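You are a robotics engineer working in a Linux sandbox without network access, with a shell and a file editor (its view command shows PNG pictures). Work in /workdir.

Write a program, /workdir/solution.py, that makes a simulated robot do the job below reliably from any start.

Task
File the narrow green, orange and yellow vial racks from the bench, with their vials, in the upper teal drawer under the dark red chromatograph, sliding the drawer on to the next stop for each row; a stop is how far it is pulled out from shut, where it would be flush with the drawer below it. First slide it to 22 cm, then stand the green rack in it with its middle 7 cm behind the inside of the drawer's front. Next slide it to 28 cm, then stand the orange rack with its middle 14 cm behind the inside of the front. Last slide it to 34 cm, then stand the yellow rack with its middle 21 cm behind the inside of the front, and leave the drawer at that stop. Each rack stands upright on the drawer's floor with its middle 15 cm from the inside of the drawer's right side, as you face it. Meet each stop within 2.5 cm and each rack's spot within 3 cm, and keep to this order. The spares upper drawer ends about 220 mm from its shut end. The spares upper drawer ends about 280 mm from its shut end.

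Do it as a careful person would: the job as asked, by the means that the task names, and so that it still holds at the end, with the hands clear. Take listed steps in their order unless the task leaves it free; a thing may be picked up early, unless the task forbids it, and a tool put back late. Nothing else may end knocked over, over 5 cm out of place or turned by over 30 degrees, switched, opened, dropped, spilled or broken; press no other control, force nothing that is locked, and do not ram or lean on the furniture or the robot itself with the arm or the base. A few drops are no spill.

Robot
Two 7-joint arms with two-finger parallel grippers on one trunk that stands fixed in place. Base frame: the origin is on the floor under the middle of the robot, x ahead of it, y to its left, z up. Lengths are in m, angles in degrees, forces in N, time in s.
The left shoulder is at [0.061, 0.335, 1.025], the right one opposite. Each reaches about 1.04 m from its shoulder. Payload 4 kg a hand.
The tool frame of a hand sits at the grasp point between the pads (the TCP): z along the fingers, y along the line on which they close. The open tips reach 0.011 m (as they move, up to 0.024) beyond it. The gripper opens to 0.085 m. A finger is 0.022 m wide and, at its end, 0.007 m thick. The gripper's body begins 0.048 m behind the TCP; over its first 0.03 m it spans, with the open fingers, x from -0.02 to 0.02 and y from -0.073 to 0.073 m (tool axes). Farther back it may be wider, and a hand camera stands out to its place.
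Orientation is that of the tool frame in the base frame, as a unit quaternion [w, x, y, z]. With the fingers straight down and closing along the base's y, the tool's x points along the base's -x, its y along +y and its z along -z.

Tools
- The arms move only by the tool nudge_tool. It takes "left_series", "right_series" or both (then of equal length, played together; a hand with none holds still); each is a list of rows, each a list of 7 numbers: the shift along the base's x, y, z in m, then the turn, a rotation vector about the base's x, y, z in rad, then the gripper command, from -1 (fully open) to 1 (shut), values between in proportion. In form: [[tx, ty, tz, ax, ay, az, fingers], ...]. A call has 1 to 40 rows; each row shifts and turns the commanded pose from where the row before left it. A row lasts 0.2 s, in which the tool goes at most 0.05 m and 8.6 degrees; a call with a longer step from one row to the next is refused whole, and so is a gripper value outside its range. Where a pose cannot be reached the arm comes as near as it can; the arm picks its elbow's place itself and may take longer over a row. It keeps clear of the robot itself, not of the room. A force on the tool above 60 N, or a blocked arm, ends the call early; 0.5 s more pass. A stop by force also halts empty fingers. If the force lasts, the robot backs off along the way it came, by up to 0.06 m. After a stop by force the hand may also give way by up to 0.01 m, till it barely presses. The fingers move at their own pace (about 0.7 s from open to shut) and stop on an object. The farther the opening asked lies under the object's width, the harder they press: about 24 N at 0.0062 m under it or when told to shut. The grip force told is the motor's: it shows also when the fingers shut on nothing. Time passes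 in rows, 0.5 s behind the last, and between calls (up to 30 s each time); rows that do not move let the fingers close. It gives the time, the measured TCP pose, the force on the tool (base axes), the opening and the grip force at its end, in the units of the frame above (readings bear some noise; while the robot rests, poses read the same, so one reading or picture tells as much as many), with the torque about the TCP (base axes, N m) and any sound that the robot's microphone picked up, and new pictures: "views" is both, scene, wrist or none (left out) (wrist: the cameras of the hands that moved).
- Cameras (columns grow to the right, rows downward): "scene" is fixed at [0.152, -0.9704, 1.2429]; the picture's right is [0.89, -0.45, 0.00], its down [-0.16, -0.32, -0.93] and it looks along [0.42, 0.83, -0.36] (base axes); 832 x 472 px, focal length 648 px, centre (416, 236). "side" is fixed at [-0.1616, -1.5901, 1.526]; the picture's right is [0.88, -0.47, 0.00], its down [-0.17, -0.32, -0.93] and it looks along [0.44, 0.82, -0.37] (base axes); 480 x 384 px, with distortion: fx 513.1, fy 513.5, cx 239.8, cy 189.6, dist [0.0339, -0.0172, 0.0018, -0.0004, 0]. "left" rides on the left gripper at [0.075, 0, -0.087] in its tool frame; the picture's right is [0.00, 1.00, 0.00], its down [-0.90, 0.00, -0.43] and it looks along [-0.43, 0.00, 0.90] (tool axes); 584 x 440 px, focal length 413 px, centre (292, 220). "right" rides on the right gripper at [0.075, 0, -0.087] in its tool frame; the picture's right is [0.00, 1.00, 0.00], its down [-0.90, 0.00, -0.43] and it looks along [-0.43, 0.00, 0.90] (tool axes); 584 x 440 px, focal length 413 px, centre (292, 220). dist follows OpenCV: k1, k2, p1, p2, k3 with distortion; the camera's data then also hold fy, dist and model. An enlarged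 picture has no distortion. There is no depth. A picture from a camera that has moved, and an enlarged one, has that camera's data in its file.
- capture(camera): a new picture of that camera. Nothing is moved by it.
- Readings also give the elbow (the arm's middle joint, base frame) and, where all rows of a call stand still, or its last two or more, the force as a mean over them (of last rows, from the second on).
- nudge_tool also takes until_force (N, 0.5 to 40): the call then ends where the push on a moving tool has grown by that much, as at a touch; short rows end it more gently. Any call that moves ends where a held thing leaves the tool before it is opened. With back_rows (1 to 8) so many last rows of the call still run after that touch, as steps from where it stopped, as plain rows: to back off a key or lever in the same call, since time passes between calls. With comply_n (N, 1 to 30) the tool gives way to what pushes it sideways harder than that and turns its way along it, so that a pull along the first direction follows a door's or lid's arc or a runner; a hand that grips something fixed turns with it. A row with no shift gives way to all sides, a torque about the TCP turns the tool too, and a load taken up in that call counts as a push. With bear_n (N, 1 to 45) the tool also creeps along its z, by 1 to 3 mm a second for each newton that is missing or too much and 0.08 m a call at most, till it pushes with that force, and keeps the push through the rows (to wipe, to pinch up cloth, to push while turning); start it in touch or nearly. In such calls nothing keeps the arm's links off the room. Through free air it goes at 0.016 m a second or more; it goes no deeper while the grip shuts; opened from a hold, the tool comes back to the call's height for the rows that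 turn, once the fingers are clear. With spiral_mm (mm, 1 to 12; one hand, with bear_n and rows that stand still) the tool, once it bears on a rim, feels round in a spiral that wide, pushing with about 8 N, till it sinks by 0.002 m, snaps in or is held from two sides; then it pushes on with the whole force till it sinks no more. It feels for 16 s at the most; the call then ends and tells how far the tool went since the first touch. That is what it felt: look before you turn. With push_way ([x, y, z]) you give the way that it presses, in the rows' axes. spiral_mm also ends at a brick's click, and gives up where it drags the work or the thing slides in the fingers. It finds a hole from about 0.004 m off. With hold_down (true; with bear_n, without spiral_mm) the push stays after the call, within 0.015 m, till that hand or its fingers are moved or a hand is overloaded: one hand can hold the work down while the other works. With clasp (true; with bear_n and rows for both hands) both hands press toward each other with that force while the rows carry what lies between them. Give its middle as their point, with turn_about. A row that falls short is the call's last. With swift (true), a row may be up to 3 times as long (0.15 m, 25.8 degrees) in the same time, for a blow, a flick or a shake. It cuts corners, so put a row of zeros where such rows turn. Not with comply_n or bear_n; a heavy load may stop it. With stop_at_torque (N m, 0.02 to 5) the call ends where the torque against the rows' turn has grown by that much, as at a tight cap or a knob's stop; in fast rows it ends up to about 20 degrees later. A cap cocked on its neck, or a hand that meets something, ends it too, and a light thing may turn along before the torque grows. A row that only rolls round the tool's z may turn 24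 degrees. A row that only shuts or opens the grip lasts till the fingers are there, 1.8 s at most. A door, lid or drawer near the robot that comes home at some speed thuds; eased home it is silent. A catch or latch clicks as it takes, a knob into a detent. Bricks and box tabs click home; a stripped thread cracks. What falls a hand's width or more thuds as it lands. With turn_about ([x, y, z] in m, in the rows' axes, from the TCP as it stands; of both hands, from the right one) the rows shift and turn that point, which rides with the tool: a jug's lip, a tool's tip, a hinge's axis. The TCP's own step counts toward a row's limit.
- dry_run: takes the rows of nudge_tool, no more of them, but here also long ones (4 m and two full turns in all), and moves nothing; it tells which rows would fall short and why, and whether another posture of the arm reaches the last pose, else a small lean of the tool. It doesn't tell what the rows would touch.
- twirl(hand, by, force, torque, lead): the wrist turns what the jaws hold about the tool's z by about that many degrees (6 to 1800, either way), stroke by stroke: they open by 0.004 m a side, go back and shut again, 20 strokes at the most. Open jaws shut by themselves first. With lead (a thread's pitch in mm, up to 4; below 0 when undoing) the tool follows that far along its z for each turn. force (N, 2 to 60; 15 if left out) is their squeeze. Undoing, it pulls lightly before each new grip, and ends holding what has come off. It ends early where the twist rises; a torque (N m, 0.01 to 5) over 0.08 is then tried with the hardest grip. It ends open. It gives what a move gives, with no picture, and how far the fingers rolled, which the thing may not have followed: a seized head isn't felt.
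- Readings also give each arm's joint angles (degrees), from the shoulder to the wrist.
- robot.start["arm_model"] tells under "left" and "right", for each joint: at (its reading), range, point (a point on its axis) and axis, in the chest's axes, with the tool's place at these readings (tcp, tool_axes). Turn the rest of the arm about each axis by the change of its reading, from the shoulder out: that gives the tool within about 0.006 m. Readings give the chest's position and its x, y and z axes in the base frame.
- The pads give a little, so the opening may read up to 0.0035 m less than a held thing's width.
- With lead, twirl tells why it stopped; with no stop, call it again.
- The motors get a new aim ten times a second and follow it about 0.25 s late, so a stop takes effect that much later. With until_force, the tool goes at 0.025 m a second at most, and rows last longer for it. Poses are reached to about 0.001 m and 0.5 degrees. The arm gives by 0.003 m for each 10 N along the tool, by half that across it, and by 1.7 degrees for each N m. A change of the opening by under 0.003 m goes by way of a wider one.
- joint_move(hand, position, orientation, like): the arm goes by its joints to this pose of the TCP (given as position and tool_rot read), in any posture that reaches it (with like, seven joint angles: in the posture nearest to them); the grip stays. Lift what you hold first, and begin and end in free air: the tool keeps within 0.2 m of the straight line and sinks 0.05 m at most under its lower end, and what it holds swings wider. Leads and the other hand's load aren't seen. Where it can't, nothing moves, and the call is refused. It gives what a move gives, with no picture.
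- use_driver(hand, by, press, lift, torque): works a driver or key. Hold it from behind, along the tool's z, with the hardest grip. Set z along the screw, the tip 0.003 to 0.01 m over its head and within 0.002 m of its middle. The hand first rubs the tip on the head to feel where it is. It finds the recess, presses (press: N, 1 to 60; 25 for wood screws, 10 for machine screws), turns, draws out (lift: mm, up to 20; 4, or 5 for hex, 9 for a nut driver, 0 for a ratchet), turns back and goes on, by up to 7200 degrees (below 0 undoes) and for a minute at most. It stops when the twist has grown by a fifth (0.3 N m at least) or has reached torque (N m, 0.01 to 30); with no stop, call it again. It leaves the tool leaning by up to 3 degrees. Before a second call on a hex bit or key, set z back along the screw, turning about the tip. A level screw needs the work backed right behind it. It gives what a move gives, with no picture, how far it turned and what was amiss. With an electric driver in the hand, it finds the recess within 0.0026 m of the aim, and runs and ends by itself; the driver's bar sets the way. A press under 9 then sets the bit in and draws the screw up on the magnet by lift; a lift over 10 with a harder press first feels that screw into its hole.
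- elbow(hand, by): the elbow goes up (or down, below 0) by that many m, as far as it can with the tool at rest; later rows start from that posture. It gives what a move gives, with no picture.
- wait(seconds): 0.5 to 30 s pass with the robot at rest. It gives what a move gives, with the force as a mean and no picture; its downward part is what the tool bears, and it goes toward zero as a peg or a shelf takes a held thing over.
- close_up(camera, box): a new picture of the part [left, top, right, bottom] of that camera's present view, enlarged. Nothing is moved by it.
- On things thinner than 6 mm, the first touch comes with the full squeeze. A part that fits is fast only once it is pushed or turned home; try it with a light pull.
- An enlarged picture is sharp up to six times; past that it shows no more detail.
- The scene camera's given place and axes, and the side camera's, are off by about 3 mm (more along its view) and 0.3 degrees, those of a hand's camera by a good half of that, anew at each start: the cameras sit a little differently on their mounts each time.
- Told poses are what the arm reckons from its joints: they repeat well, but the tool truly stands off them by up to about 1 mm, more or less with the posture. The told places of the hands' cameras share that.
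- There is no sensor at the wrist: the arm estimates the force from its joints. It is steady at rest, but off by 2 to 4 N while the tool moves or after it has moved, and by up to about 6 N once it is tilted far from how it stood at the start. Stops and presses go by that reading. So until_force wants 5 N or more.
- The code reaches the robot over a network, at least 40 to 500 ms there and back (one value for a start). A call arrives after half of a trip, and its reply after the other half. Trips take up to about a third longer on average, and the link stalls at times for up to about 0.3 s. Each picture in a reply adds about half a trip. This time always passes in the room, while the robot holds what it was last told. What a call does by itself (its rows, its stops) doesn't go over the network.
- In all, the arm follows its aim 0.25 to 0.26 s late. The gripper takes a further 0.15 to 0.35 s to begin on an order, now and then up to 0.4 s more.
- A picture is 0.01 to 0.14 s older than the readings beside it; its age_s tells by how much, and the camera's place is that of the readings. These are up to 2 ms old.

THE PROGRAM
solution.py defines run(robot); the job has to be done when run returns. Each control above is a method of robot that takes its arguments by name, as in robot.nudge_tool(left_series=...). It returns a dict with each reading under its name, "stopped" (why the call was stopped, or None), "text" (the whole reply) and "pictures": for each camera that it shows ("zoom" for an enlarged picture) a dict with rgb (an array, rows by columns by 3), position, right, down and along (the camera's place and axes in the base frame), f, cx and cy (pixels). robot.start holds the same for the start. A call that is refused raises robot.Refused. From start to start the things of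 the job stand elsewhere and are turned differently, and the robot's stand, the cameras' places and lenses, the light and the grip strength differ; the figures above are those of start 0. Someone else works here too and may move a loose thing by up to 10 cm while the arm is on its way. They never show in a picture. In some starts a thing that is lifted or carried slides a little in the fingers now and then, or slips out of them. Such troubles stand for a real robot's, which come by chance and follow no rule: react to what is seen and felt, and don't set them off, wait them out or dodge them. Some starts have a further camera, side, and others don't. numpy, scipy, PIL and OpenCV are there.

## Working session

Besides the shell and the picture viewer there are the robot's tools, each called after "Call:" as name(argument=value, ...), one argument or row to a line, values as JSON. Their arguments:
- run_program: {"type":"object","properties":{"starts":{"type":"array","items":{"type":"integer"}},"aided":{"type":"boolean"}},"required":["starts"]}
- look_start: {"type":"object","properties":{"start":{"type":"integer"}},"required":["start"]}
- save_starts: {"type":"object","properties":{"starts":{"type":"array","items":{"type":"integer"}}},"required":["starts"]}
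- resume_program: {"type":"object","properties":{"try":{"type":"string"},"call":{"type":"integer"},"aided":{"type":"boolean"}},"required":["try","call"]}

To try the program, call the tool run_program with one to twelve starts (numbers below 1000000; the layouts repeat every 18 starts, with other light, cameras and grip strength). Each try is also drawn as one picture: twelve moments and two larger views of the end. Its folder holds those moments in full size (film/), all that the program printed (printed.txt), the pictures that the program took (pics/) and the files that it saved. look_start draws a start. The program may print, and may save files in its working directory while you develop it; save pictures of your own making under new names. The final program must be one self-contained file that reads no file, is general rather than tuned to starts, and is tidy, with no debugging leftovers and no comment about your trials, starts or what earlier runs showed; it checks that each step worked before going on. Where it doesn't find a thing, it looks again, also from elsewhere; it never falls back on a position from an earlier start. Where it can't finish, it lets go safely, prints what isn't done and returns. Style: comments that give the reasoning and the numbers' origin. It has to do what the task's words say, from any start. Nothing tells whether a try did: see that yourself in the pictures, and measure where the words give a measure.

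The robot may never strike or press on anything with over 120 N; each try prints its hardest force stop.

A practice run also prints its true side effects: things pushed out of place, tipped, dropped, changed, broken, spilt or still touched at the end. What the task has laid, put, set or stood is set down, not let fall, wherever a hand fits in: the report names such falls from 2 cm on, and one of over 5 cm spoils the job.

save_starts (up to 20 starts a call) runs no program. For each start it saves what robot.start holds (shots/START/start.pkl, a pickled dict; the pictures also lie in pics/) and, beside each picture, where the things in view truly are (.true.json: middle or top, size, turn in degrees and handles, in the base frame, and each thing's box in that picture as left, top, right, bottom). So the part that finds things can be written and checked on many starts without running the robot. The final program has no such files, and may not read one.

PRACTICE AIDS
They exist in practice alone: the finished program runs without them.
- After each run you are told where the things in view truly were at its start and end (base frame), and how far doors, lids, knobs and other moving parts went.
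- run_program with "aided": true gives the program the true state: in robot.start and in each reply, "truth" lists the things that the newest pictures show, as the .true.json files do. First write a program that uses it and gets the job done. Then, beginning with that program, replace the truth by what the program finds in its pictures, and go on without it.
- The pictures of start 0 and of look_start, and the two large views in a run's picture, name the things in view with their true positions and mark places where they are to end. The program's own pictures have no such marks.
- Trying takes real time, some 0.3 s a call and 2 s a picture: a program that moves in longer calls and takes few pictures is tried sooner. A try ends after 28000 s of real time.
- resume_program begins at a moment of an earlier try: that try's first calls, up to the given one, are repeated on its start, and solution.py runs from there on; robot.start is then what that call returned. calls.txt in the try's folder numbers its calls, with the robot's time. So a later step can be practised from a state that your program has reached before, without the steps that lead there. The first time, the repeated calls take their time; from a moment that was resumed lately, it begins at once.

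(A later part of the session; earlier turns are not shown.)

```bash
cd /workdir && ls && wc -l src/* && cat src/a_head.py src/b_vision.py
```

```text
build.sh
cam.py
ed.py
meas.py
mont.py
pics
runs
shots
show.py
sol_dev.py
solution.py
src
start0
t_coarse.py
t_plan.py
tab.py
  279 src/a_head.py
  227 src/b_vision.py
  291 src/c_plan.py
  404 src/d_job.py
   45 src/z_dev.py
 1246 total
"""File three vial racks in the teal drawer, sliding the drawer on for each row.

The furniture and the racks are boxes of known size whose places are fitted to the
pictures. The same boxes serve to choose grips and ways that touch nothing else.
Lengths are in m and angles in degrees; a pose is a 4 x 4 matrix in the base frame.
"""
import heapq
from functools import lru_cache
from itertools import islice, product
from typing import NamedTuple

import cv2
import numpy as np
from numpy.linalg import inv, norm
from scipy.ndimage import map_coordinates
from scipy.optimize import least_squares
from scipy.spatial.transform import Rotation

# The task: each rack's colour, the drawer's stop, and its depth behind the front's inside.
ROWS = (("green", 0.22, 0.07), ("orange", 0.28, 0.14), ("yellow", 0.34, 0.21))
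FROM_RIGHT_SIDE = 0.15
STOP_TOLERANCE, SPOT_TOLERANCE = 0.025, 0.03

# Sizes of the furniture, as measured with the hand cameras. The bench frame lies on the
# floor under the middle of the shut drawer's face: x into the bench, y to the left.
BENCH_TOP = 0.875
FRONT_HALF, FRONT_THICK, FRONT_FOOT, FRONT_TOP = 0.383, 0.018, 0.682, 0.839
LOWER_FRONT_FOOT = 0.527
INSIDE_FRONT, INSIDE_HALF = 0.030, 0.345  # the tray behind the teal front
TRAY_FLOOR, TRAY_RIM, TRAY_WALL = 0.708, 0.797, 0.02
MACHINE_FACE, MACHINE_PLINTH, MACHINE_Y = 0.029, 0.038, (-0.087, 0.475)
DOOR_Y, DOOR_Z = (0.048, 0.46), (0.905, 1.305)

RACK_LENGTH, RACK_WIDTH, RACK_HEIGHT, VIAL_TOP = 0.110, 0.044, 0.020, 0.037
# The square blue rack stays on the bench; it is looked for only to keep clear of it.
RACK_SIZE = {colour: (RACK_LENGTH, RACK_WIDTH) for colour, _, _ in ROWS} | {"blue": (0.088, 0.088)}

# The arms, from the robot's data sheet and arm model.
SIDES = ("right", "left")
SHOULDER = {"left": np.array([0.061, 0.335, 1.025]), "right": np.array([0.061, -0.335, 1.025])}
UPPER_ARM, FOREARM, WRIST_TO_TCP = 0.421, 0.314, 0.310
OPEN, SHUT = 0.085, 0.0
UP = np.array([0.0, 0.0, 1.0])


class Setback(Exception):
    """A step did not work out; the caller may look again and retry."""


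# ---------------------------------------------------------------------------- geometry

def shift(x=0.0, y=0.0, z=0.0):
    pose = np.eye(4)
    pose[:3, 3] = x, y, z
    return pose


def turn(axis, angle):
    i, j = {"x": (1, 2), "y": (2, 0), "z": (0, 1)}[axis]
    pose = np.eye(4)
    pose[i, i] = pose[j, j] = np.cos(np.radians(angle))
    pose[j, i] = np.sin(np.radians(angle))
    pose[i, j] = -pose[j, i]
    return pose


def level(x, y, yaw, z=0.0):
    return shift(x, y, z) @ turn("z", yaw)


def heading(vector):
    return np.degrees(np.arctan2(vector[1], vector[0]))


def unit(vectors):
    return vectors / np.maximum(norm(vectors, axis=-1, keepdims=True), 1e-9)


def carry(pose, points):
    """Points given in the frame of pose, in the frame that pose is given in."""
    return np.asarray(points) @ pose[:3, :3].T + pose[:3, 3]


def step_between(a, b):
    """The shift and the rotation vector (rad) from pose a to pose b, as in a nudge's row."""
    return b[:3, 3] - a[:3, 3], Rotation.from_matrix(b[:3, :3] @ a[:3, :3].T).as_rotvec()


def apart(a, b):
    """The distance and the angle between two poses."""
    move, spin = step_between(a, b)
    return norm(move), np.degrees(norm(spin))


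def between(a, b, parts):
    """The poses at these fractions of the straight way from a to b."""
    move, spin = step_between(a, b)
    poses = np.tile(a, (len(parts), 1, 1))
    poses[:, :3, :3] = Rotation.from_rotvec(np.outer(parts, spin)).as_matrix() @ a[:3, :3]
    poses[:, :3, 3] += np.outer(parts, move)
    return poses


DOWN = turn("x", 180)  # fingers down, the hand camera on the side of +x


class Box:
    """A box given by its spans along the axes of a frame."""

    SIGNS = np.array(list(product((-1, 1), repeat=3)))

    def __init__(self, frame, x, y, z):
        spans = np.array([x, y, z], float)
        self.pose = frame @ shift(*spans.mean(axis=1))
        self.half = np.abs(spans[:, 1] - spans[:, 0]) / 2
        extent = np.abs(self.pose[:3, :3]) @ self.half
        self.low, self.high = self.pose[:3, 3] - extent, self.pose[:3, 3] + extent

    def local(self, points):
        return (points - self.pose[:3, 3]) @ self.pose[:3, :3]

    def distance(self, points):
        """From each point to the box; below zero inside it."""
        beyond = (np.abs(self.local(points)) - self.half).T.copy()
        return norm(np.maximum(beyond, 0), axis=0) + np.minimum(beyond.max(axis=0), 0)

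    def skin(self, spacing):
        """Points all over the faces."""
        ticks = [np.linspace(-1, 1, int(np.ceil(2 * half / spacing)) + 1) for half in self.half]
        grid = np.array(list(product(*ticks)))
        return carry(self.pose, grid[np.abs(grid).max(axis=1) == 1] * self.half)

    def hides(self, eye, points, rim):
        """Whether the box, grown by rim, lies between the eye and each point."""
        start = self.local(eye)
        ray = self.local(points) - start
        ray[np.abs(ray) < 1e-9] = 1e-9
        one, other = (-self.half - rim - start) / ray, (self.half + rim - start) / ray
        enter, leave = np.minimum(one, other).max(axis=1), np.maximum(one, other).min(axis=1)
        return (enter < leave) & (enter < 1) & (leave > 0)

    def outline(self, eye, spacing=0.004):
        """Points on the edges that bound the box as seen from eye, and those edges' directions.

        Both are in the box's own axes. An edge bounds it where just one of its faces shows.
        """
        eye, points, directions = self.local(eye), [], []
        for axis, one, other in product(range(3), (-1, 1), (-1, 1)):
            i, j = (axis + 1) % 3, (axis + 2) % 3
            if (one * eye[i] > self.half[i]) != (other * eye[j] > self.half[j]):
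                count = int(np.clip(2 * self.half[axis] / spacing, 1, 60))
                edge = np.zeros((count, 3))
                edge[:, axis] = (2 * np.arange(count) + 1) / count - 1
                edge[:, i], edge[:, j] = one, other
                points.append(edge * self.half)
                directions.append(np.tile(np.eye(3)[axis], (count, 1)))
        return np.vstack(points), np.vstack(directions)


def least_distance(points, radii, boxes, enough=0.05):
    """The least distance from these balls to the boxes, up to enough."""
    low, high = (points.T - radii).min(axis=1) - enough, (points.T + radii).max(axis=1) + enough
    return min([enough] + [(box.distance(points) - radii).min() for box in boxes
                           if ((box.low < high) & (box.high > low)).all()])


def rack_body(pose, colour):
    length, width = np.array(RACK_SIZE[colour]) / 2
    return Box(pose, (-length, length), (-width, width), (0, RACK_HEIGHT))


def rack_boxes(pose, colour):
    """A rack and the room of its vials, which begins 5 mm inside its rim."""
    length, width = np.array(RACK_SIZE[colour]) / 2 - 0.005
    return [rack_body(pose, colour), Box(pose, (-length, length), (-width, width), (0, VIAL_TOP))]


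def in_drawer(rack):
    return rack[2, 3] < TRAY_RIM


def surfaces(bench, stop):
    """What racks stand on: the bench's top and the drawer's floor."""
    return [Box(bench, (0, 0.8), (-2, 2), (0.8, BENCH_TOP)),
            Box(bench, (-stop, 0.1), (-INSIDE_HALF, INSIDE_HALF), (FRONT_FOOT, TRAY_FLOOR))]


def walls(bench, stop):
    """The rest of the furniture that a hand comes near."""
    drawer = bench @ shift(-stop)
    tray = (FRONT_FOOT, TRAY_RIM)
    return [
        Box(drawer, (0, FRONT_THICK), (-FRONT_HALF, FRONT_HALF), (FRONT_FOOT, FRONT_TOP)),
        Box(drawer, (0, INSIDE_FRONT), (-INSIDE_HALF, INSIDE_HALF), tray),
        Box(drawer, (0, 0.5), (-INSIDE_HALF, -INSIDE_HALF - TRAY_WALL), tray),
        Box(drawer, (0, 0.5), (INSIDE_HALF, INSIDE_HALF + TRAY_WALL), tray),
        Box(bench, (-0.06, 0.1), (-2, -FRONT_HALF), (0, FRONT_TOP)),  # next drawers, with keys
        Box(bench, (MACHINE_PLINTH, 0.65), MACHINE_Y, (BENCH_TOP, 1.37)),
        Box(bench, (MACHINE_FACE, 0.1), (-0.084, MACHINE_Y[1]), (0.903, 1.37)),  # panel and door
        Box(bench, (0.018, 0.1), (-0.065, 0.03), (0.925, 1.24)),  # its switch and keys
        Box(bench, (-0.005, 0.1), (0.065, 0.09), (0.95, 1.09)),  # its door's handle
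        Box(bench, (0.38, 0.8), (-2, 0), (BENCH_TOP, 1.5)),  # keyboards and screens
    ]


# ------------------------------------------------------------------------ hand and arm

def tip_reach(gap):
    """How far the tips lie beyond the TCP: they swing on 57.5 mm links from 11 to 24 mm."""
    return np.sqrt(0.0575 ** 2 - (gap / 2 - 0.0057) ** 2) - 0.033


def finger_boxes(pose, gap):
    """Each finger's pad, the back behind it, and its knuckle."""
    tip, boxes = tip_reach(gap), []
    for sign in (-1, 1):
        face = pose @ shift(0, sign * gap / 2, tip)
        boxes += [Box(face, (-0.011, 0.011), (0, sign * 0.007), (-0.038, 0)),
                  Box(face, (-0.009, 0.009), (0, sign * 0.013), (-0.040, -0.006)),
                  Box(face, (-0.020, 0.020), (0, sign * 0.033), (-0.068, -0.040))]
    return boxes


@lru_cache(maxsize=None)
def hand_balls(gap_mm):
    """The hand as balls in the tool frame: their middles and radii."""
    tool = np.eye(4)
    body = [Box(tool, (-0.020, 0.020), (-0.068, 0.068), (-0.092, -0.050)),  # links and palm
            Box(tool, (-0.060, 0.094), (-0.020, 0.020), (-0.122, -0.084)),  # plug and camera
            Box(tool, (0.000, 0.075), (-0.048, 0.048), (-0.175, -0.140))]  # the wrist's visor
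    fine = np.vstack([box.skin(0.008) for box in finger_boxes(tool, gap_mm / 1000)])
    coarse = np.vstack([box.skin(0.02) for box in body])
    tube = np.outer(np.arange(0.1, WRIST_TO_TCP, 0.02), -UP)
    radii = np.repeat([0, 0.003, 0.048], [len(fine), len(coarse), len(tube)])
    return np.vstack([fine, coarse, tube]), radii


def arm_points(side, poses):
    """The wrist and the elbow for these tool poses; the arm holds its elbow about upright."""
    wrist = poses[..., :3, 3] - WRIST_TO_TCP * poses[..., :3, 2]
    span = norm(wrist - SHOULDER[side], axis=-1, keepdims=True)
    line = (wrist - SHOULDER[side]) / span
    along = (span ** 2 + UPPER_ARM ** 2 - FOREARM ** 2) / (2 * span)
    rise = np.sqrt(np.maximum(UPPER_ARM ** 2 - along ** 2, 0))
    return wrist, SHOULDER[side] + along * line + rise * unit(UP - line * line[..., 2:])


def strain(side, poses):
    """How near the arm is to its limits at these poses: 0 at ease, 1 at the nearest limit."""
    wrist, elbow = arm_points(side, poses)
    line = wrist - SHOULDER[side]
    span = norm(line, axis=-1)
    hinge = np.einsum("...i,...ij->...j", np.cross(line, UP), poses[..., :3, :3])
    twist = np.degrees(np.abs(np.arctan2(hinge[..., 0], hinge[..., 1])))
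    bend = np.degrees(np.arccos(np.clip((unit(wrist - elbow) * poses[..., :3, 2]).sum(-1), -1, 1)))
    # Each measure with its value at ease and at the limit. The elbow's range lets the wrist
    # come between 0.243 and 0.735 from the shoulder; joints 6 and 7 end at 117 and 175.
    measures = ((span, 0.66, 0.729), (span, 0.36, 0.27), (bend, 85, 112), (twist, 70, 145),
                (norm(line[..., :2], axis=-1), 0.25, 0.12), (elbow[..., 0], 0.03, -0.08),
                (wrist[..., 0], 0.2, 0.08))
    return np.max([np.maximum((now - ease) / (limit - ease), 0) for now, ease, limit in measures], 0)


def clearance(side, pose, gap, boxes):
    """The least distance from the hand and the forearm to the boxes."""
    points, radii = hand_balls(round(gap * 1000))
    # The forearm's balls grow toward the elbow, whose place the arm chooses itself.
    points = np.vstack([carry(pose, points), np.linspace(*arm_points(side, pose), 7)])
    radii = np.concatenate([radii, np.linspace(0.07, 0.1, 7)])
    return least_distance(points, radii, boxes)


RACK_SKIN = np.vstack([box.skin(0.011) for box in rack_boxes(np.eye(4), "green")])


def rack_clearance(pose, boxes):
    return least_distance(carry(pose, RACK_SKIN), 0.0, boxes)


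# ------------------------------------------------------------------------------ vision

# For each paint: its hue and how far that may stray, and the saturation and the chroma
# (of 255) at which a pixel half counts. These lie above those of the beige tray, the
# grey-green machine and the mirror images in the glossy bench.
PAINTS = {"teal": (192, 24, 0.40, 16), "red": (356, 22, 0.22, 11), "blue": (234, 18, 0.45, 30),
          "green": (136, 28, 0.42, 22), "orange": (20, 16, 0.50, 42), "yellow": (52, 14, 0.48, 42)}


class Picture:
    """A camera's picture, with the boxes (the hand's own fingers) that block its view."""

    def __init__(self, data, fingers=()):
        self.eye = np.array(data["position"], float)
        self.axes = np.array([data["right"], data["down"], data["along"]], float)
        self.focal = data["f"]
        self.centre = np.array([data["cx"], data["cy"]]) - 0.5  # to array indices
        self.hsv = cv2.cvtColor(cv2.GaussianBlur(np.float32(data["rgb"]), (0, 0), 0.7),
                                cv2.COLOR_RGB2HSV)
        self.size = np.array(self.hsv.shape[1::-1])
        self.fingers = fingers
        self.paints = {}

    def paint(self, colour):
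        """For each pixel, from 0 to 1, how surely it shows this paint."""
        if colour not in self.paints:
            middle, stray, least_saturation, least_chroma = PAINTS[colour]
            hue, saturation, value = np.moveaxis(self.hsv, 2, 0)
            ramps = ((stray - np.abs((hue - middle + 180) % 360 - 180)) / 6,
                     (saturation - least_saturation) / 0.16,
                     (saturation * value / least_chroma - 1) / 0.6)
            self.paints[colour] = np.clip(np.min(ramps, axis=0) + 0.5, 0, 1)
        return self.paints[colour]

    def project(self, points):
        seen = (points - self.eye) @ self.axes.T
        return self.centre + self.focal * seen[..., :2] / np.maximum(seen[..., 2:], 1e-3)

    def frames(self, pixels, border=0):
        return ((pixels >= border) & (pixels <= self.size - 1 - border)).all(axis=-1)

    def shows(self, points, furniture):
        """Whether each point lies in the picture with nothing known in front of it."""
        shown = self.frames(self.project(points), 4)
        # The fingers are grown by the camera's error. The furniture is shrunk a little,
        # so that it doesn't hide the foot of what stands on it.
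        for boxes, rim in ((self.fingers, 0.003), (furniture, -0.001)):
            for box in boxes:
                shown &= ~box.hides(self.eye, points, rim)
        return shown

    def sample(self, colour, pixels):
        return map_coordinates(self.paint(colour), [pixels[..., 1], pixels[..., 0]],
                               order=1, mode="nearest")

    def onto_level(self, pixels, height):
        """The points at this height that the pixels show."""
        rays = np.column_stack([(pixels - self.centre) / self.focal, np.ones(len(pixels))])
        rays = rays @ self.axes
        return self.eye + rays * (height - self.eye[2]) / np.minimum(rays[:, 2:], -1e-3)


class Part(NamedTuple):
    """A painted box of a model, and the boxes that may hide it."""
    colour: str
    box: Box
    blockers: tuple = ()


class Fit(NamedTuple):
    values: np.ndarray
    spread: np.ndarray  # each value's error if each edge point errs by a pixel
    share: float  # of the outline in view, the part that has an edge right on it


def find_edges(picture, part, radius):
    """Look across the part's outline, up to radius pixels, for where its paint ends.

    Gives the outline's points that found an edge (box axes), the edge's pixels, the
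    outward normals there, and how many points were in view.
    """
    local, directions = part.box.outline(picture.eye)
    shown = picture.shows(carry(part.box.pose, local), part.blockers)
    local, directions = local[shown], directions[shown]
    pixels, onward, inward = (picture.project(carry(part.box.pose, points)) for points in
                              (local, local + 0.001 * directions, local - 0.001 * np.sign(local)))
    normals = unit(onward - pixels)[:, ::-1] * [1, -1]
    normals *= np.sign(((pixels - inward) * normals).sum(axis=1, keepdims=True))
    offsets = np.arange(-radius - 2, radius + 2.1, 0.5)
    paint = picture.sample(part.colour, pixels[:, None] + offsets[:, None] * normals[:, None])
    ends = (paint[:, 4:-4] >= 0.5) & (paint[:, 5:-3] < 0.5) & (paint[:, :-8] - paint[:, 8:] > 0.4)
    # The outermost end counts: a rack's holes make others farther in.
    offset = np.where(ends, offsets[4:-4], -np.inf).max(axis=1, initial=-np.inf)
    found = np.isfinite(offset)
    edge = pixels[found] + offset[found, None] * normals[found]
    return local[found], edge, normals[found], len(local)


def fit_outlines(pictures, model, guess, leeway, radii=(16, 10, 6, 3)):
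    """Adjust the values of model(values), a list of parts, till the outlines lie on edges.

    leeway tells how far each guess may be off; it holds the values that no edge decides.
    """
    guess, leeway = np.array(guess, float), np.array(leeway, float)

    def misses(values, matches):
        parts = model(values)
        across = [((picture.project(carry(parts[i].box.pose, local)) - edge) * normals).sum(axis=1)
                  for picture, i, local, edge, normals, _ in matches]
        return np.concatenate([(values - guess) / leeway, *across])

    values = guess
    for radius in radii:
        matches = [(picture, i, *find_edges(picture, part, radius))
                   for picture in pictures for i, part in enumerate(model(values))]
        result = least_squares(misses, values, x_scale=leeway, loss="cauchy",
                               f_scale=radius / 2, args=(matches,))
        values = result.x
    spread = np.sqrt(np.diag(inv(result.jac.T @ result.jac + np.diag(0.01 / leeway ** 2))))
    on_edge = (np.abs(result.fun[len(guess):]) < 2.5).sum()
    return Fit(values, spread, on_edge / max(sum(match[-1] for match in matches), 1))


def bench_marks(stop):
    """Points of the bench frame by paint: those that show it, and those just beside it."""
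    across = np.linspace(-0.36, 0.36, 9)
    front = list(product([-stop], across, (0.70, 0.78, 0.825)))
    round_front = [*product([0.035 - stop], across, [0.85]),
                   *product([-0.02 - stop], across, [0.5]),
                   *product([-stop], (0.43, 0.5), (0.70, 0.78, 0.825))]
    heights = (0.915, 1.0, 1.08, 1.15)  # between the door's cream stripes
    door = list(product([MACHINE_FACE], np.linspace(0.07, 0.44, 5), heights))
    round_door = [*product([MACHINE_FACE], (0.02, 0.49), heights),
                  *product([0.02], np.linspace(0.07, 0.44, 5), [0.88])]
    return {"teal": (front, round_front), "red": (door, round_door)}


def score_benches(pictures, places, yaw, stop):
    """For each place (x, y, 0) of the bench, how well the pictures bear it out, by paint."""
    scores = []
    for colour, (painted, bare) in bench_marks(stop).items():
        points = places[:, None] + carry(turn("z", yaw), painted + bare)
        score = np.zeros(len(places))
        for picture in pictures:
            pixels = picture.project(points)
            framed = picture.frames(pixels)
            column, row = np.rint(pixels[framed]).astype(int).T
            paint = np.zeros(framed.shape)
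            paint[framed] = picture.paint(colour)[row, column]
            # Missing paint counts less than paint out of place: an arm may be in front of it.
            score += (paint - 0.3 * framed)[:, :len(painted)].sum(axis=1)
            score -= paint[:, len(painted):].sum(axis=1)
        scores.append(score)
    return np.array(scores)


def search_bench(pictures):
    """The teal front under the red door, to about 2 cm, as (x, y, yaw, stop); or None.

    All that lies before the robot is tried on a grid, then finer grids round the best.
    """
    def best_of(xs, ys, yaws, stops):
        places, found = np.array(list(product(xs, ys, [0.0]))), []
        for yaw, stop in product(yaws, stops):
            # The grid holds the front's middle, which shows best whatever the stop is.
            origins = places + carry(turn("z", yaw), [stop, 0, 0])
            scores = score_benches(pictures, origins, yaw, stop)
            i = scores.sum(axis=0).argmax()
            found.append((scores[:, i].sum(), scores[:, i].min(), *places[i, :2], yaw, stop))
        return max(found)

    _, _, x, y, yaw, stop = best_of(np.arange(0.3, 1.0, 0.025), np.arange(-0.7, 0.9, 0.05),
                                    np.arange(-60, 61, 5), [0.1])
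    near = np.arange(-3, 4)
    for scale in (1, 0.5, 0.25):
        stops = np.unique(np.clip(stop + 0.03 * scale * near, 0, 0.36))
        _, weaker, x, y, yaw, stop = best_of(x + 0.012 * scale * near, y + 0.025 * scale * near,
                                             yaw + 2 * scale * near, stops)
    # Both paints must speak for it, as the drawers farther along are teal too.
    if weaker < 2:
        return None
    return np.array([*carry(level(x, y, yaw), [stop, 0, 0])[:2], yaw, stop])


def front_part(bench, stop):
    """The drawer's front above the tray: from any side, only teal shows of that."""
    span = (-FRONT_HALF, FRONT_HALF)
    return Part("teal", Box(bench @ shift(-stop), (0, FRONT_THICK), span, (TRAY_RIM, FRONT_TOP)))


def drawer_parts(values):
    """The open drawer's front, and the foot of the front below, which marks where shut is."""
    bench, stop = level(*values[:3]), values[3]
    span = (-FRONT_HALF, FRONT_HALF)
    drawer = Box(bench, (-stop - 0.005, 0), span, (FRONT_FOOT, FRONT_TOP))
    below = Box(bench, (0, 0.001), span, (LOWER_FRONT_FOOT, LOWER_FRONT_FOOT + 0.1))
    return [front_part(bench, stop), Part("teal", below, (drawer,))]


def fit_rack(picture, colour, pose, blockers=(), radii=(16, 10, 6, 3)):
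    """The exact pose of a rack that stands upright near pose, or None if none shows there."""
    def model(values):
        return [Part(colour, rack_body(pose @ level(*values), colour), blockers)]

    fit = fit_outlines([picture], model, (0, 0, 0), (0.03, 0.03, 20), radii)
    if fit.share < 0.6 or (fit.spread > (0.002, 0.002, 2)).any():
        return None
    return pose @ level(*fit.values)


def rack_guesses(picture, colour, bench, stop):
    """Rough poses of the rack-sized patches of this paint on the bench or in the drawer."""
    mask = cv2.morphologyEx(np.uint8(picture.paint(colour) > 0.5), cv2.MORPH_CLOSE, np.ones((3, 3)))
    contours, _ = cv2.findContours(mask, cv2.RETR_EXTERNAL, cv2.CHAIN_APPROX_SIMPLE)
    hulls = sorted(map(cv2.convexHull, contours), key=cv2.contourArea, reverse=True)
    # Each level with the part of it, in the bench frame, where a rack can be.
    levels = ((BENCH_TOP, (-0.01, 0.45), (-0.9, 0.5)),
              (TRAY_FLOOR, (-stop, 0.2), (-INSIDE_HALF, INSIDE_HALF)))
    for hull, (height, xs, ys) in product(hulls[:5], levels):
        points = picture.onto_level(hull[:, 0].astype(float), height + RACK_HEIGHT / 2)
        middle, sides, yaw = cv2.minAreaRect(np.float32(points[:, :2]))
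        x, y, _ = carry(inv(bench), [*middle, 0])
        # A vial's green cap is 12 mm wide; a rack shows more even where half of it is hidden.
        if xs[0] < x < xs[1] and ys[0] < y < ys[1] and min(sides) > 0.03 and max(sides) < 0.2:
            yield level(*middle, yaw + 90 * (sides[1] > sides[0]), height)
```

```bash
cd /workdir && cat src/c_plan.py
```

```text
# ---------------------------------------------------------------------------- planning

FINGER_MARGIN = 0.0025  # a hand camera's error plus the arm's
WAY_MARGIN = 0.012  # for quick moves, which the arm follows less exactly
TIP_HEIGHT = 0.003  # of the fingers' lowest corner over what the rack stands on
HOVER = 0.042  # lifts the fingers' tips 8 mm over the vials
SET_BACK = 0.006  # rows go this much deeper: the hand is 14 cm wide, the first row 7 cm in
LIFT = 0.016  # a rack is carried just clear of the bench


class Grip(NamedTuple):
    """A way to hold a rack across its width; the poses are the tool's in the rack's frame."""
    cost: float
    pose: np.ndarray
    held: np.ndarray  # once shut: fingers set askew turn the rack square to them
    gap: float  # to come in with
    loose: float  # to let go with


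class Move(NamedTuple):
    """Taking a rack and bringing it to target."""
    side: str
    grip: Grip
    back: np.ndarray  # the shift from the grasp to where the hand comes in from
    target: np.ndarray
    slide: bool  # along what it stands on, only to get a better hold of it there


def make_grip(flip, along, pitch, roll, skew):
    """A grip at along from the middle, leaning along (pitch) and across (roll) the rack."""
    # The pads leave 5 mm a side, and 2 mm more on coming in. Askew they need more,
    # by the length of pad that lies below the rack's top.
    loose = RACK_WIDTH + 0.010 + RACK_HEIGHT * np.tan(np.radians(abs(roll)))
    lean, askew = np.radians(abs(pitch)), np.radians(abs(skew))
    pad = 0.022 * np.cos(lean) + (RACK_HEIGHT - TIP_HEIGHT) * np.tan(lean)
    gap = min((loose + 0.004) / np.cos(askew) + pad * np.tan(askew), OPEN)
    tool = turn("x", roll) @ turn("y", pitch) @ DOWN @ shift(z=0.008 - tip_reach(RACK_WIDTH))
    corners = [(x, y * (opening / 2 + 0.007), tip_reach(opening))
               for x, y, opening in product((-0.011, 0.011), (-1, 1), (gap, RACK_WIDTH))]
    tool = shift(z=TIP_HEIGHT - carry(tool, corners)[:, 2].min()) @ tool
    middle = turn("z", flip) @ shift(along)
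    cost = (along / 0.03) ** 2 + (pitch / 60) ** 2 + (roll / 12) ** 2 + (skew / 30) ** 2
    return Grip(cost, middle @ turn("z", skew) @ tool, middle @ tool, gap, loose)


@lru_cache(maxsize=None)
def grips(kind):
    """Square grips at the middle (plain), all that carry well (carry), or any (slide)."""
    def both(*sizes):
        return sorted({sign * size for size in sizes for sign in (-1, 1)})

    pitches = both(0, 10, 20, 30, 40, 50)
    families = [([0], pitches, both(0, 4), [0])]
    if kind != "plain":
        families = [([0], pitches, both(0, 4, 8), both(0, 10, 20, 28)),
                    (both(0.012, 0.024), pitches, both(0, 4, 8), [0])]
    if kind == "slide":
        # Down to the last 6 mm of an end: beside a wall no more of a rack may stand free.
        families.append((both(0.032, *np.arange(0.04, 0.062, 0.0015)),
                         both(30, 45, 55, 65), [0], [0]))
    return [make_grip(*choice) for family in families for choice in product((0, 180), *family)]


def aim_camera(eyes, target, spins):
    """Tool poses that have the hand camera at eyes, with target in its free field of view."""
    along = unit(target - eyes)
    across = unit(np.cross(along, [1.0, 0, 1.0]))
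    views = np.tile(np.eye(4), (len(eyes), 1, 1))
    views[:, :3] = np.stack([np.cross(across, along), across, along, eyes], axis=2)
    # The middle of what the fingers leave free lies 15 degrees off the tool's z.
    tool = inv(shift(0.075, 0, -0.087) @ turn("y", -15))
    views = views[:, None] @ np.array([turn("z", spin) for spin in spins])
    return views, views @ tool


class Room:
    """Where things were last seen, and what the arms can do among them."""

    def __init__(self, values):
        self.bench, self.stop = level(*values[:3]), values[3]
        self.racks = {}
        self.move_drawer(self.stop)

    def move_drawer(self, stop):
        """Note a new stop; what stands in the drawer has gone along."""
        self.racks = {colour: self.shifted(pose, self.stop - stop) if in_drawer(pose) else pose
                      for colour, pose in self.racks.items()}
        self.stop = stop
        self.surfaces, self.walls = surfaces(self.bench, stop), walls(self.bench, stop)

    def on_bench(self, pose):
        """The place of a pose in the bench frame."""
        return carry(inv(self.bench), pose[:3, 3])

    def shifted(self, pose, x=0.0, y=0.0, z=0.0):
        """The pose, shifted along the bench's axes."""
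        return shift(*self.bench[:3, :3] @ [x, y, z]) @ pose

    def spot(self, depth):
        """A rack's place in the drawer. It lies along the front, as rows are only 7 cm apart."""
        return self.bench @ level(INSIDE_FRONT + depth - self.stop, FROM_RIGHT_SIDE - INSIDE_HALF,
                                  90, TRAY_FLOOR)

    def uprights(self, without=None):
        """The walls and the racks, but for the rack of this colour."""
        return self.walls + [box for colour, pose in self.racks.items() if colour != without
                             for box in rack_boxes(pose, colour)]

    def obstacles(self, without=None):
        return self.surfaces + self.uprights(without)

    def way_out(self, side, grasp, gap, colour, rack, margin=FINGER_MARGIN, ease=1.0):
        """The shift by which the open hand gets clear of a rack at this pose, or None."""
        others = self.uprights(colour)
        if clearance(side, grasp, RACK_WIDTH, others) < margin:
            return None
        near = self.surfaces + rack_boxes(rack, colour)
        for back in (HOVER * UP, -0.05 * grasp[:3, 2]):
            poses = np.array([shift(*part * back) @ grasp for part in (0, 0.2, 0.5, 1)])
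            if strain(side, poses).max() < ease and all(
                    clearance(side, pose, gap, others) >= margin
                    and clearance(side, pose, gap, near) >= min(margin, FINGER_MARGIN)
                    for pose in poses):
                return shift(*back)
        return None

    def holds(self, colour, rack, choices, margin=FINGER_MARGIN, ease=1.0):
        """Of each side's choices, the ways (side, grip, way out) to take a rack, the best first."""
        ranked = []
        for side in filter(choices.get, SIDES):
            loads = strain(side, rack @ np.array([grip.pose for grip in choices[side]]))
            ranked += [(choices[side][i].cost + loads[i] ** 2, side, i)
                       for i in np.flatnonzero(loads < ease)]
        others = self.uprights(colour)
        room = min(rack_clearance(rack, others) - 0.0005, FINGER_MARGIN)
        for _, side, i in sorted(ranked):
            grip = choices[side][i]
            back = self.way_out(side, rack @ grip.pose, grip.gap, colour, rack, margin, ease)
            if back is not None and rack_clearance(rack @ grip.pose @ inv(grip.held), others) >= room:
                yield side, grip, back

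    def landings(self, side, grip, colour, spot):
        """The spot, with the rack either way round, where this grip gets down to it and up again."""
        boxes = self.obstacles(colour)
        for target in (spot, spot @ turn("z", 180)):
            poses = np.array([shift(z=height) @ target @ grip.held
                              for height in np.linspace(0, BENCH_TOP + HOVER - TRAY_FLOOR, 9)])
            if strain(side, poses).max() < 1 and all(
                    clearance(side, pose, grip.loose, boxes) >= FINGER_MARGIN for pose in poses):
                yield target

    def carrying_moves(self, colour, spot):
        """The ways to carry a rack straight to its spot, the best first."""
        rack = self.racks[colour]
        for side, grip, back in self.holds(colour, rack, dict.fromkeys(SIDES, grips("carry"))):
            def effort(target):
                place = target @ grip.held
                return apart(rack @ grip.pose, place)[1] + 90 * strain(side, place)

            for target in sorted(self.landings(side, grip, colour, spot), key=effort):
                yield Move(side, grip, back, target, False)

    def sliding_moves(self, colour, spot):
        """The ways to slide a rack to where a plain grip can take it, the shortest first."""
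        rack, others = self.racks[colour], self.uprights(colour)
        holds = list(islice(self.holds(colour, rack, dict.fromkeys(SIDES, grips("slide"))), 30))
        plain = {side: [grip for grip in grips("plain")
                        if list(self.landings(side, grip, colour, spot))] for side in SIDES}
        room = min(rack_clearance(rack, others) - 0.0005, FINGER_MARGIN)

        def handy(target):
            # With its middle 45 mm in, 10 mm of a rack at most hang over the bench's edge.
            return ((in_drawer(target) or self.on_bench(target)[0] > 0.045)
                    and rack_clearance(target, others) > 0.02
                    and any(self.holds(colour, target, plain, margin=0.007, ease=0.9)))

        steps = 0.015 * np.arange(-7, 8)
        changes = sorted(product(steps, steps, range(-75, 76, 15)) if holds else (),
                         key=lambda change: norm(np.multiply(change, (1, 1, 0.001))))
        targets = (self.shifted(rack, x, y) @ turn("z", yaw) for x, y, yaw in changes)
        for target in islice(filter(handy, targets), 150):
            for side, grip, back in holds:
                way = between(rack @ grip.pose, target @ grip.held, np.linspace(0.1, 1, 10))
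                if (strain(side, way).max() < 1
                        and self.way_out(side, way[-1], grip.loose, colour, target) is not None
                        and all(clearance(side, pose, RACK_WIDTH, others) >= FINGER_MARGIN
                                and rack_clearance(pose @ inv(grip.held), others) >= room
                                for pose in way)):
                    yield Move(side, grip, back, target, True)
                    break

    def drawer_holds(self, stop, gap):
        """Ways (side, pose) to pinch the front's top edge and slide it to stop, the best first.

        The edge, not the handle: pulled out, the handle lies too near the trunk for a hand.
        """
        ranked = []
        # The lock in the front's middle is left free. The tips go 20 mm below the top.
        for side, y, yaw, pitch, roll in product(SIDES, np.arange(-0.3, 0.31, 0.04), (90, -90),
                                                 (0, -15, 15, -30, 30), (2, 5)):
            if abs(y) > 0.04:
                pinch = (self.bench @ shift(FRONT_THICK / 2 - self.stop, y, FRONT_TOP - 0.01)
                         @ turn("y", -roll) @ turn("z", yaw) @ turn("y", pitch) @ DOWN
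                         @ shift(z=0.01 - tip_reach(FRONT_THICK)))
                poses = np.array([self.shifted(pinch, x, 0, z)
                                  for x, z in product((0, self.stop - stop), (0, 0.06))])
                load = strain(side, poses).max()
                if load < 1:
                    ranked.append((load ** 2 + y ** 2 + (pitch / 90) ** 2, side, poses))
        fixed = self.uprights()[2:] + self.surfaces  # all but the front itself
        for _, side, poses in sorted(ranked, key=lambda entry: entry[0]):
            if all(clearance(side, pose, gap, fixed) > WAY_MARGIN for pose in poses):
                yield side, poses[0]

    def viewpoints(self, points, eye, favoured):
        """Ways (side, pose) to see all these points from near eye (bench frame), the best first."""
        points = carry(self.bench, points)
        offsets = 0.06 * np.array(list(product(range(-4, 5), repeat=3)))
        eyes = carry(self.bench, eye + offsets)
        views, poses = aim_camera(eyes, points.mean(axis=0), range(0, 360, 20))
        seen = (points - eyes[:, None])[:, None] @ views[..., :3, :3]
        # The field that the fingers leave free spans 35 by 66 degrees.
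        framed = (np.abs(seen[..., :2]) < seen[..., 2:] * [0.31, 0.65]).all(axis=(2, 3))
        ranked = []
        for side in SIDES:
            loads = strain(side, poses)
            costs = loads ** 2 + (norm(offsets, axis=1)[:, None] / 0.15) ** 2 + (side != favoured)
            ranked += [(costs[i, j], side, i, j) for i, j in np.argwhere(framed & (loads < 0.9))]
        furniture = self.surfaces + self.walls
        for _, side, i, j in sorted(ranked):
            if (clearance(side, poses[i, j], OPEN, self.obstacles()) > 0.04
                    and not any(box.hides(eyes[i], points, -0.003).any() for box in furniture)):
                yield side, poses[i, j]

    def rests(self, side):
        """Poses beside the trunk where an idle hand is out of the way, the best first."""
        outward = np.sign(SHOULDER[side][1])
        for angle in (40, 20, 60, 0):
            pose = level(*SHOULDER[side][:2], outward * angle, 1.12) @ shift(0.32) @ DOWN
            if clearance(side, pose, OPEN, self.obstacles()) > 0.04:
                yield side, pose

    def route(self, side, start, goal, gap, colour=None, held=None):
        """The poses of a free way from start to goal, or None; held: the grip on a carried rack."""
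        boxes = self.obstacles(colour)

        def room(pose):
            hand = clearance(side, pose, gap, boxes)
            return hand if held is None else min(hand, rack_clearance(pose @ inv(held), boxes))

        # Near its ends the way may be as tight as those are themselves.
        ends = [(end[:3, 3], room(end) - 0.001) for end in (start, goal)]
        most = max(1.0, strain(side, start) + 0.03)

        def free(a, b):
            distance, angle = apart(a, b)
            poses = between(a, b, np.linspace(1, 0, int(distance / 0.012 + angle / 5) + 2))
            return strain(side, poses).max() <= most and all(
                room(pose) >= min([WAY_MARGIN] + [tight for place, tight in ends
                                                  if norm(pose[:3, 3] - place) < 0.07])
                for pose in poses)

        nodes = [start, goal, *self.waypoints(side, start, goal, upright=held is not None)]
        queue, reached = [(0.0, 0.0, [0])], set()
        while queue:  # A*, which checks a leg only when it is the most promising one
            _, length, way = heapq.heappop(queue)
            if way[-1] in reached or len(way) > 1 and not free(nodes[way[-2]], nodes[way[-1]]):
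                continue
            if way[-1] == 1:
                return [nodes[i] for i in way[1:]]
            reached.add(way[-1])
            for i in set(range(len(nodes))) - reached:
                longer = length + 0.03 + np.dot(apart(nodes[way[-1]], nodes[i]), (1, 0.001))
                heapq.heappush(queue, (longer + apart(nodes[i], goal)[0], longer, way + [i]))
        return None

    def waypoints(self, side, start, goal, upright):
        """Poses to go by: above and before both ends, turned like either end or plainly down."""
        places = []
        for end in (start, goal):
            x, _, z = self.on_bench(end)
            changes = ((0, 0), (0, 0.035), (0, max(0.95 - z, 0.08)),
                       (min(-0.14 - x, -0.03), 0), (min(-0.17 - x, 0), 1.03 - z))
            places += [self.shifted(end, dx, 0, dz)[:3, 3] for dx, dz in changes]
        for place in places:
            poses = [shift(*(place - end[:3, 3])) @ end for end in (start, goal)]
            if not upright:
                poses.append(shift(*place) @ turn("z", heading(place - SHOULDER[side])) @ DOWN)
            yield from (pose for pose in poses if strain(side, pose) < 1)
```

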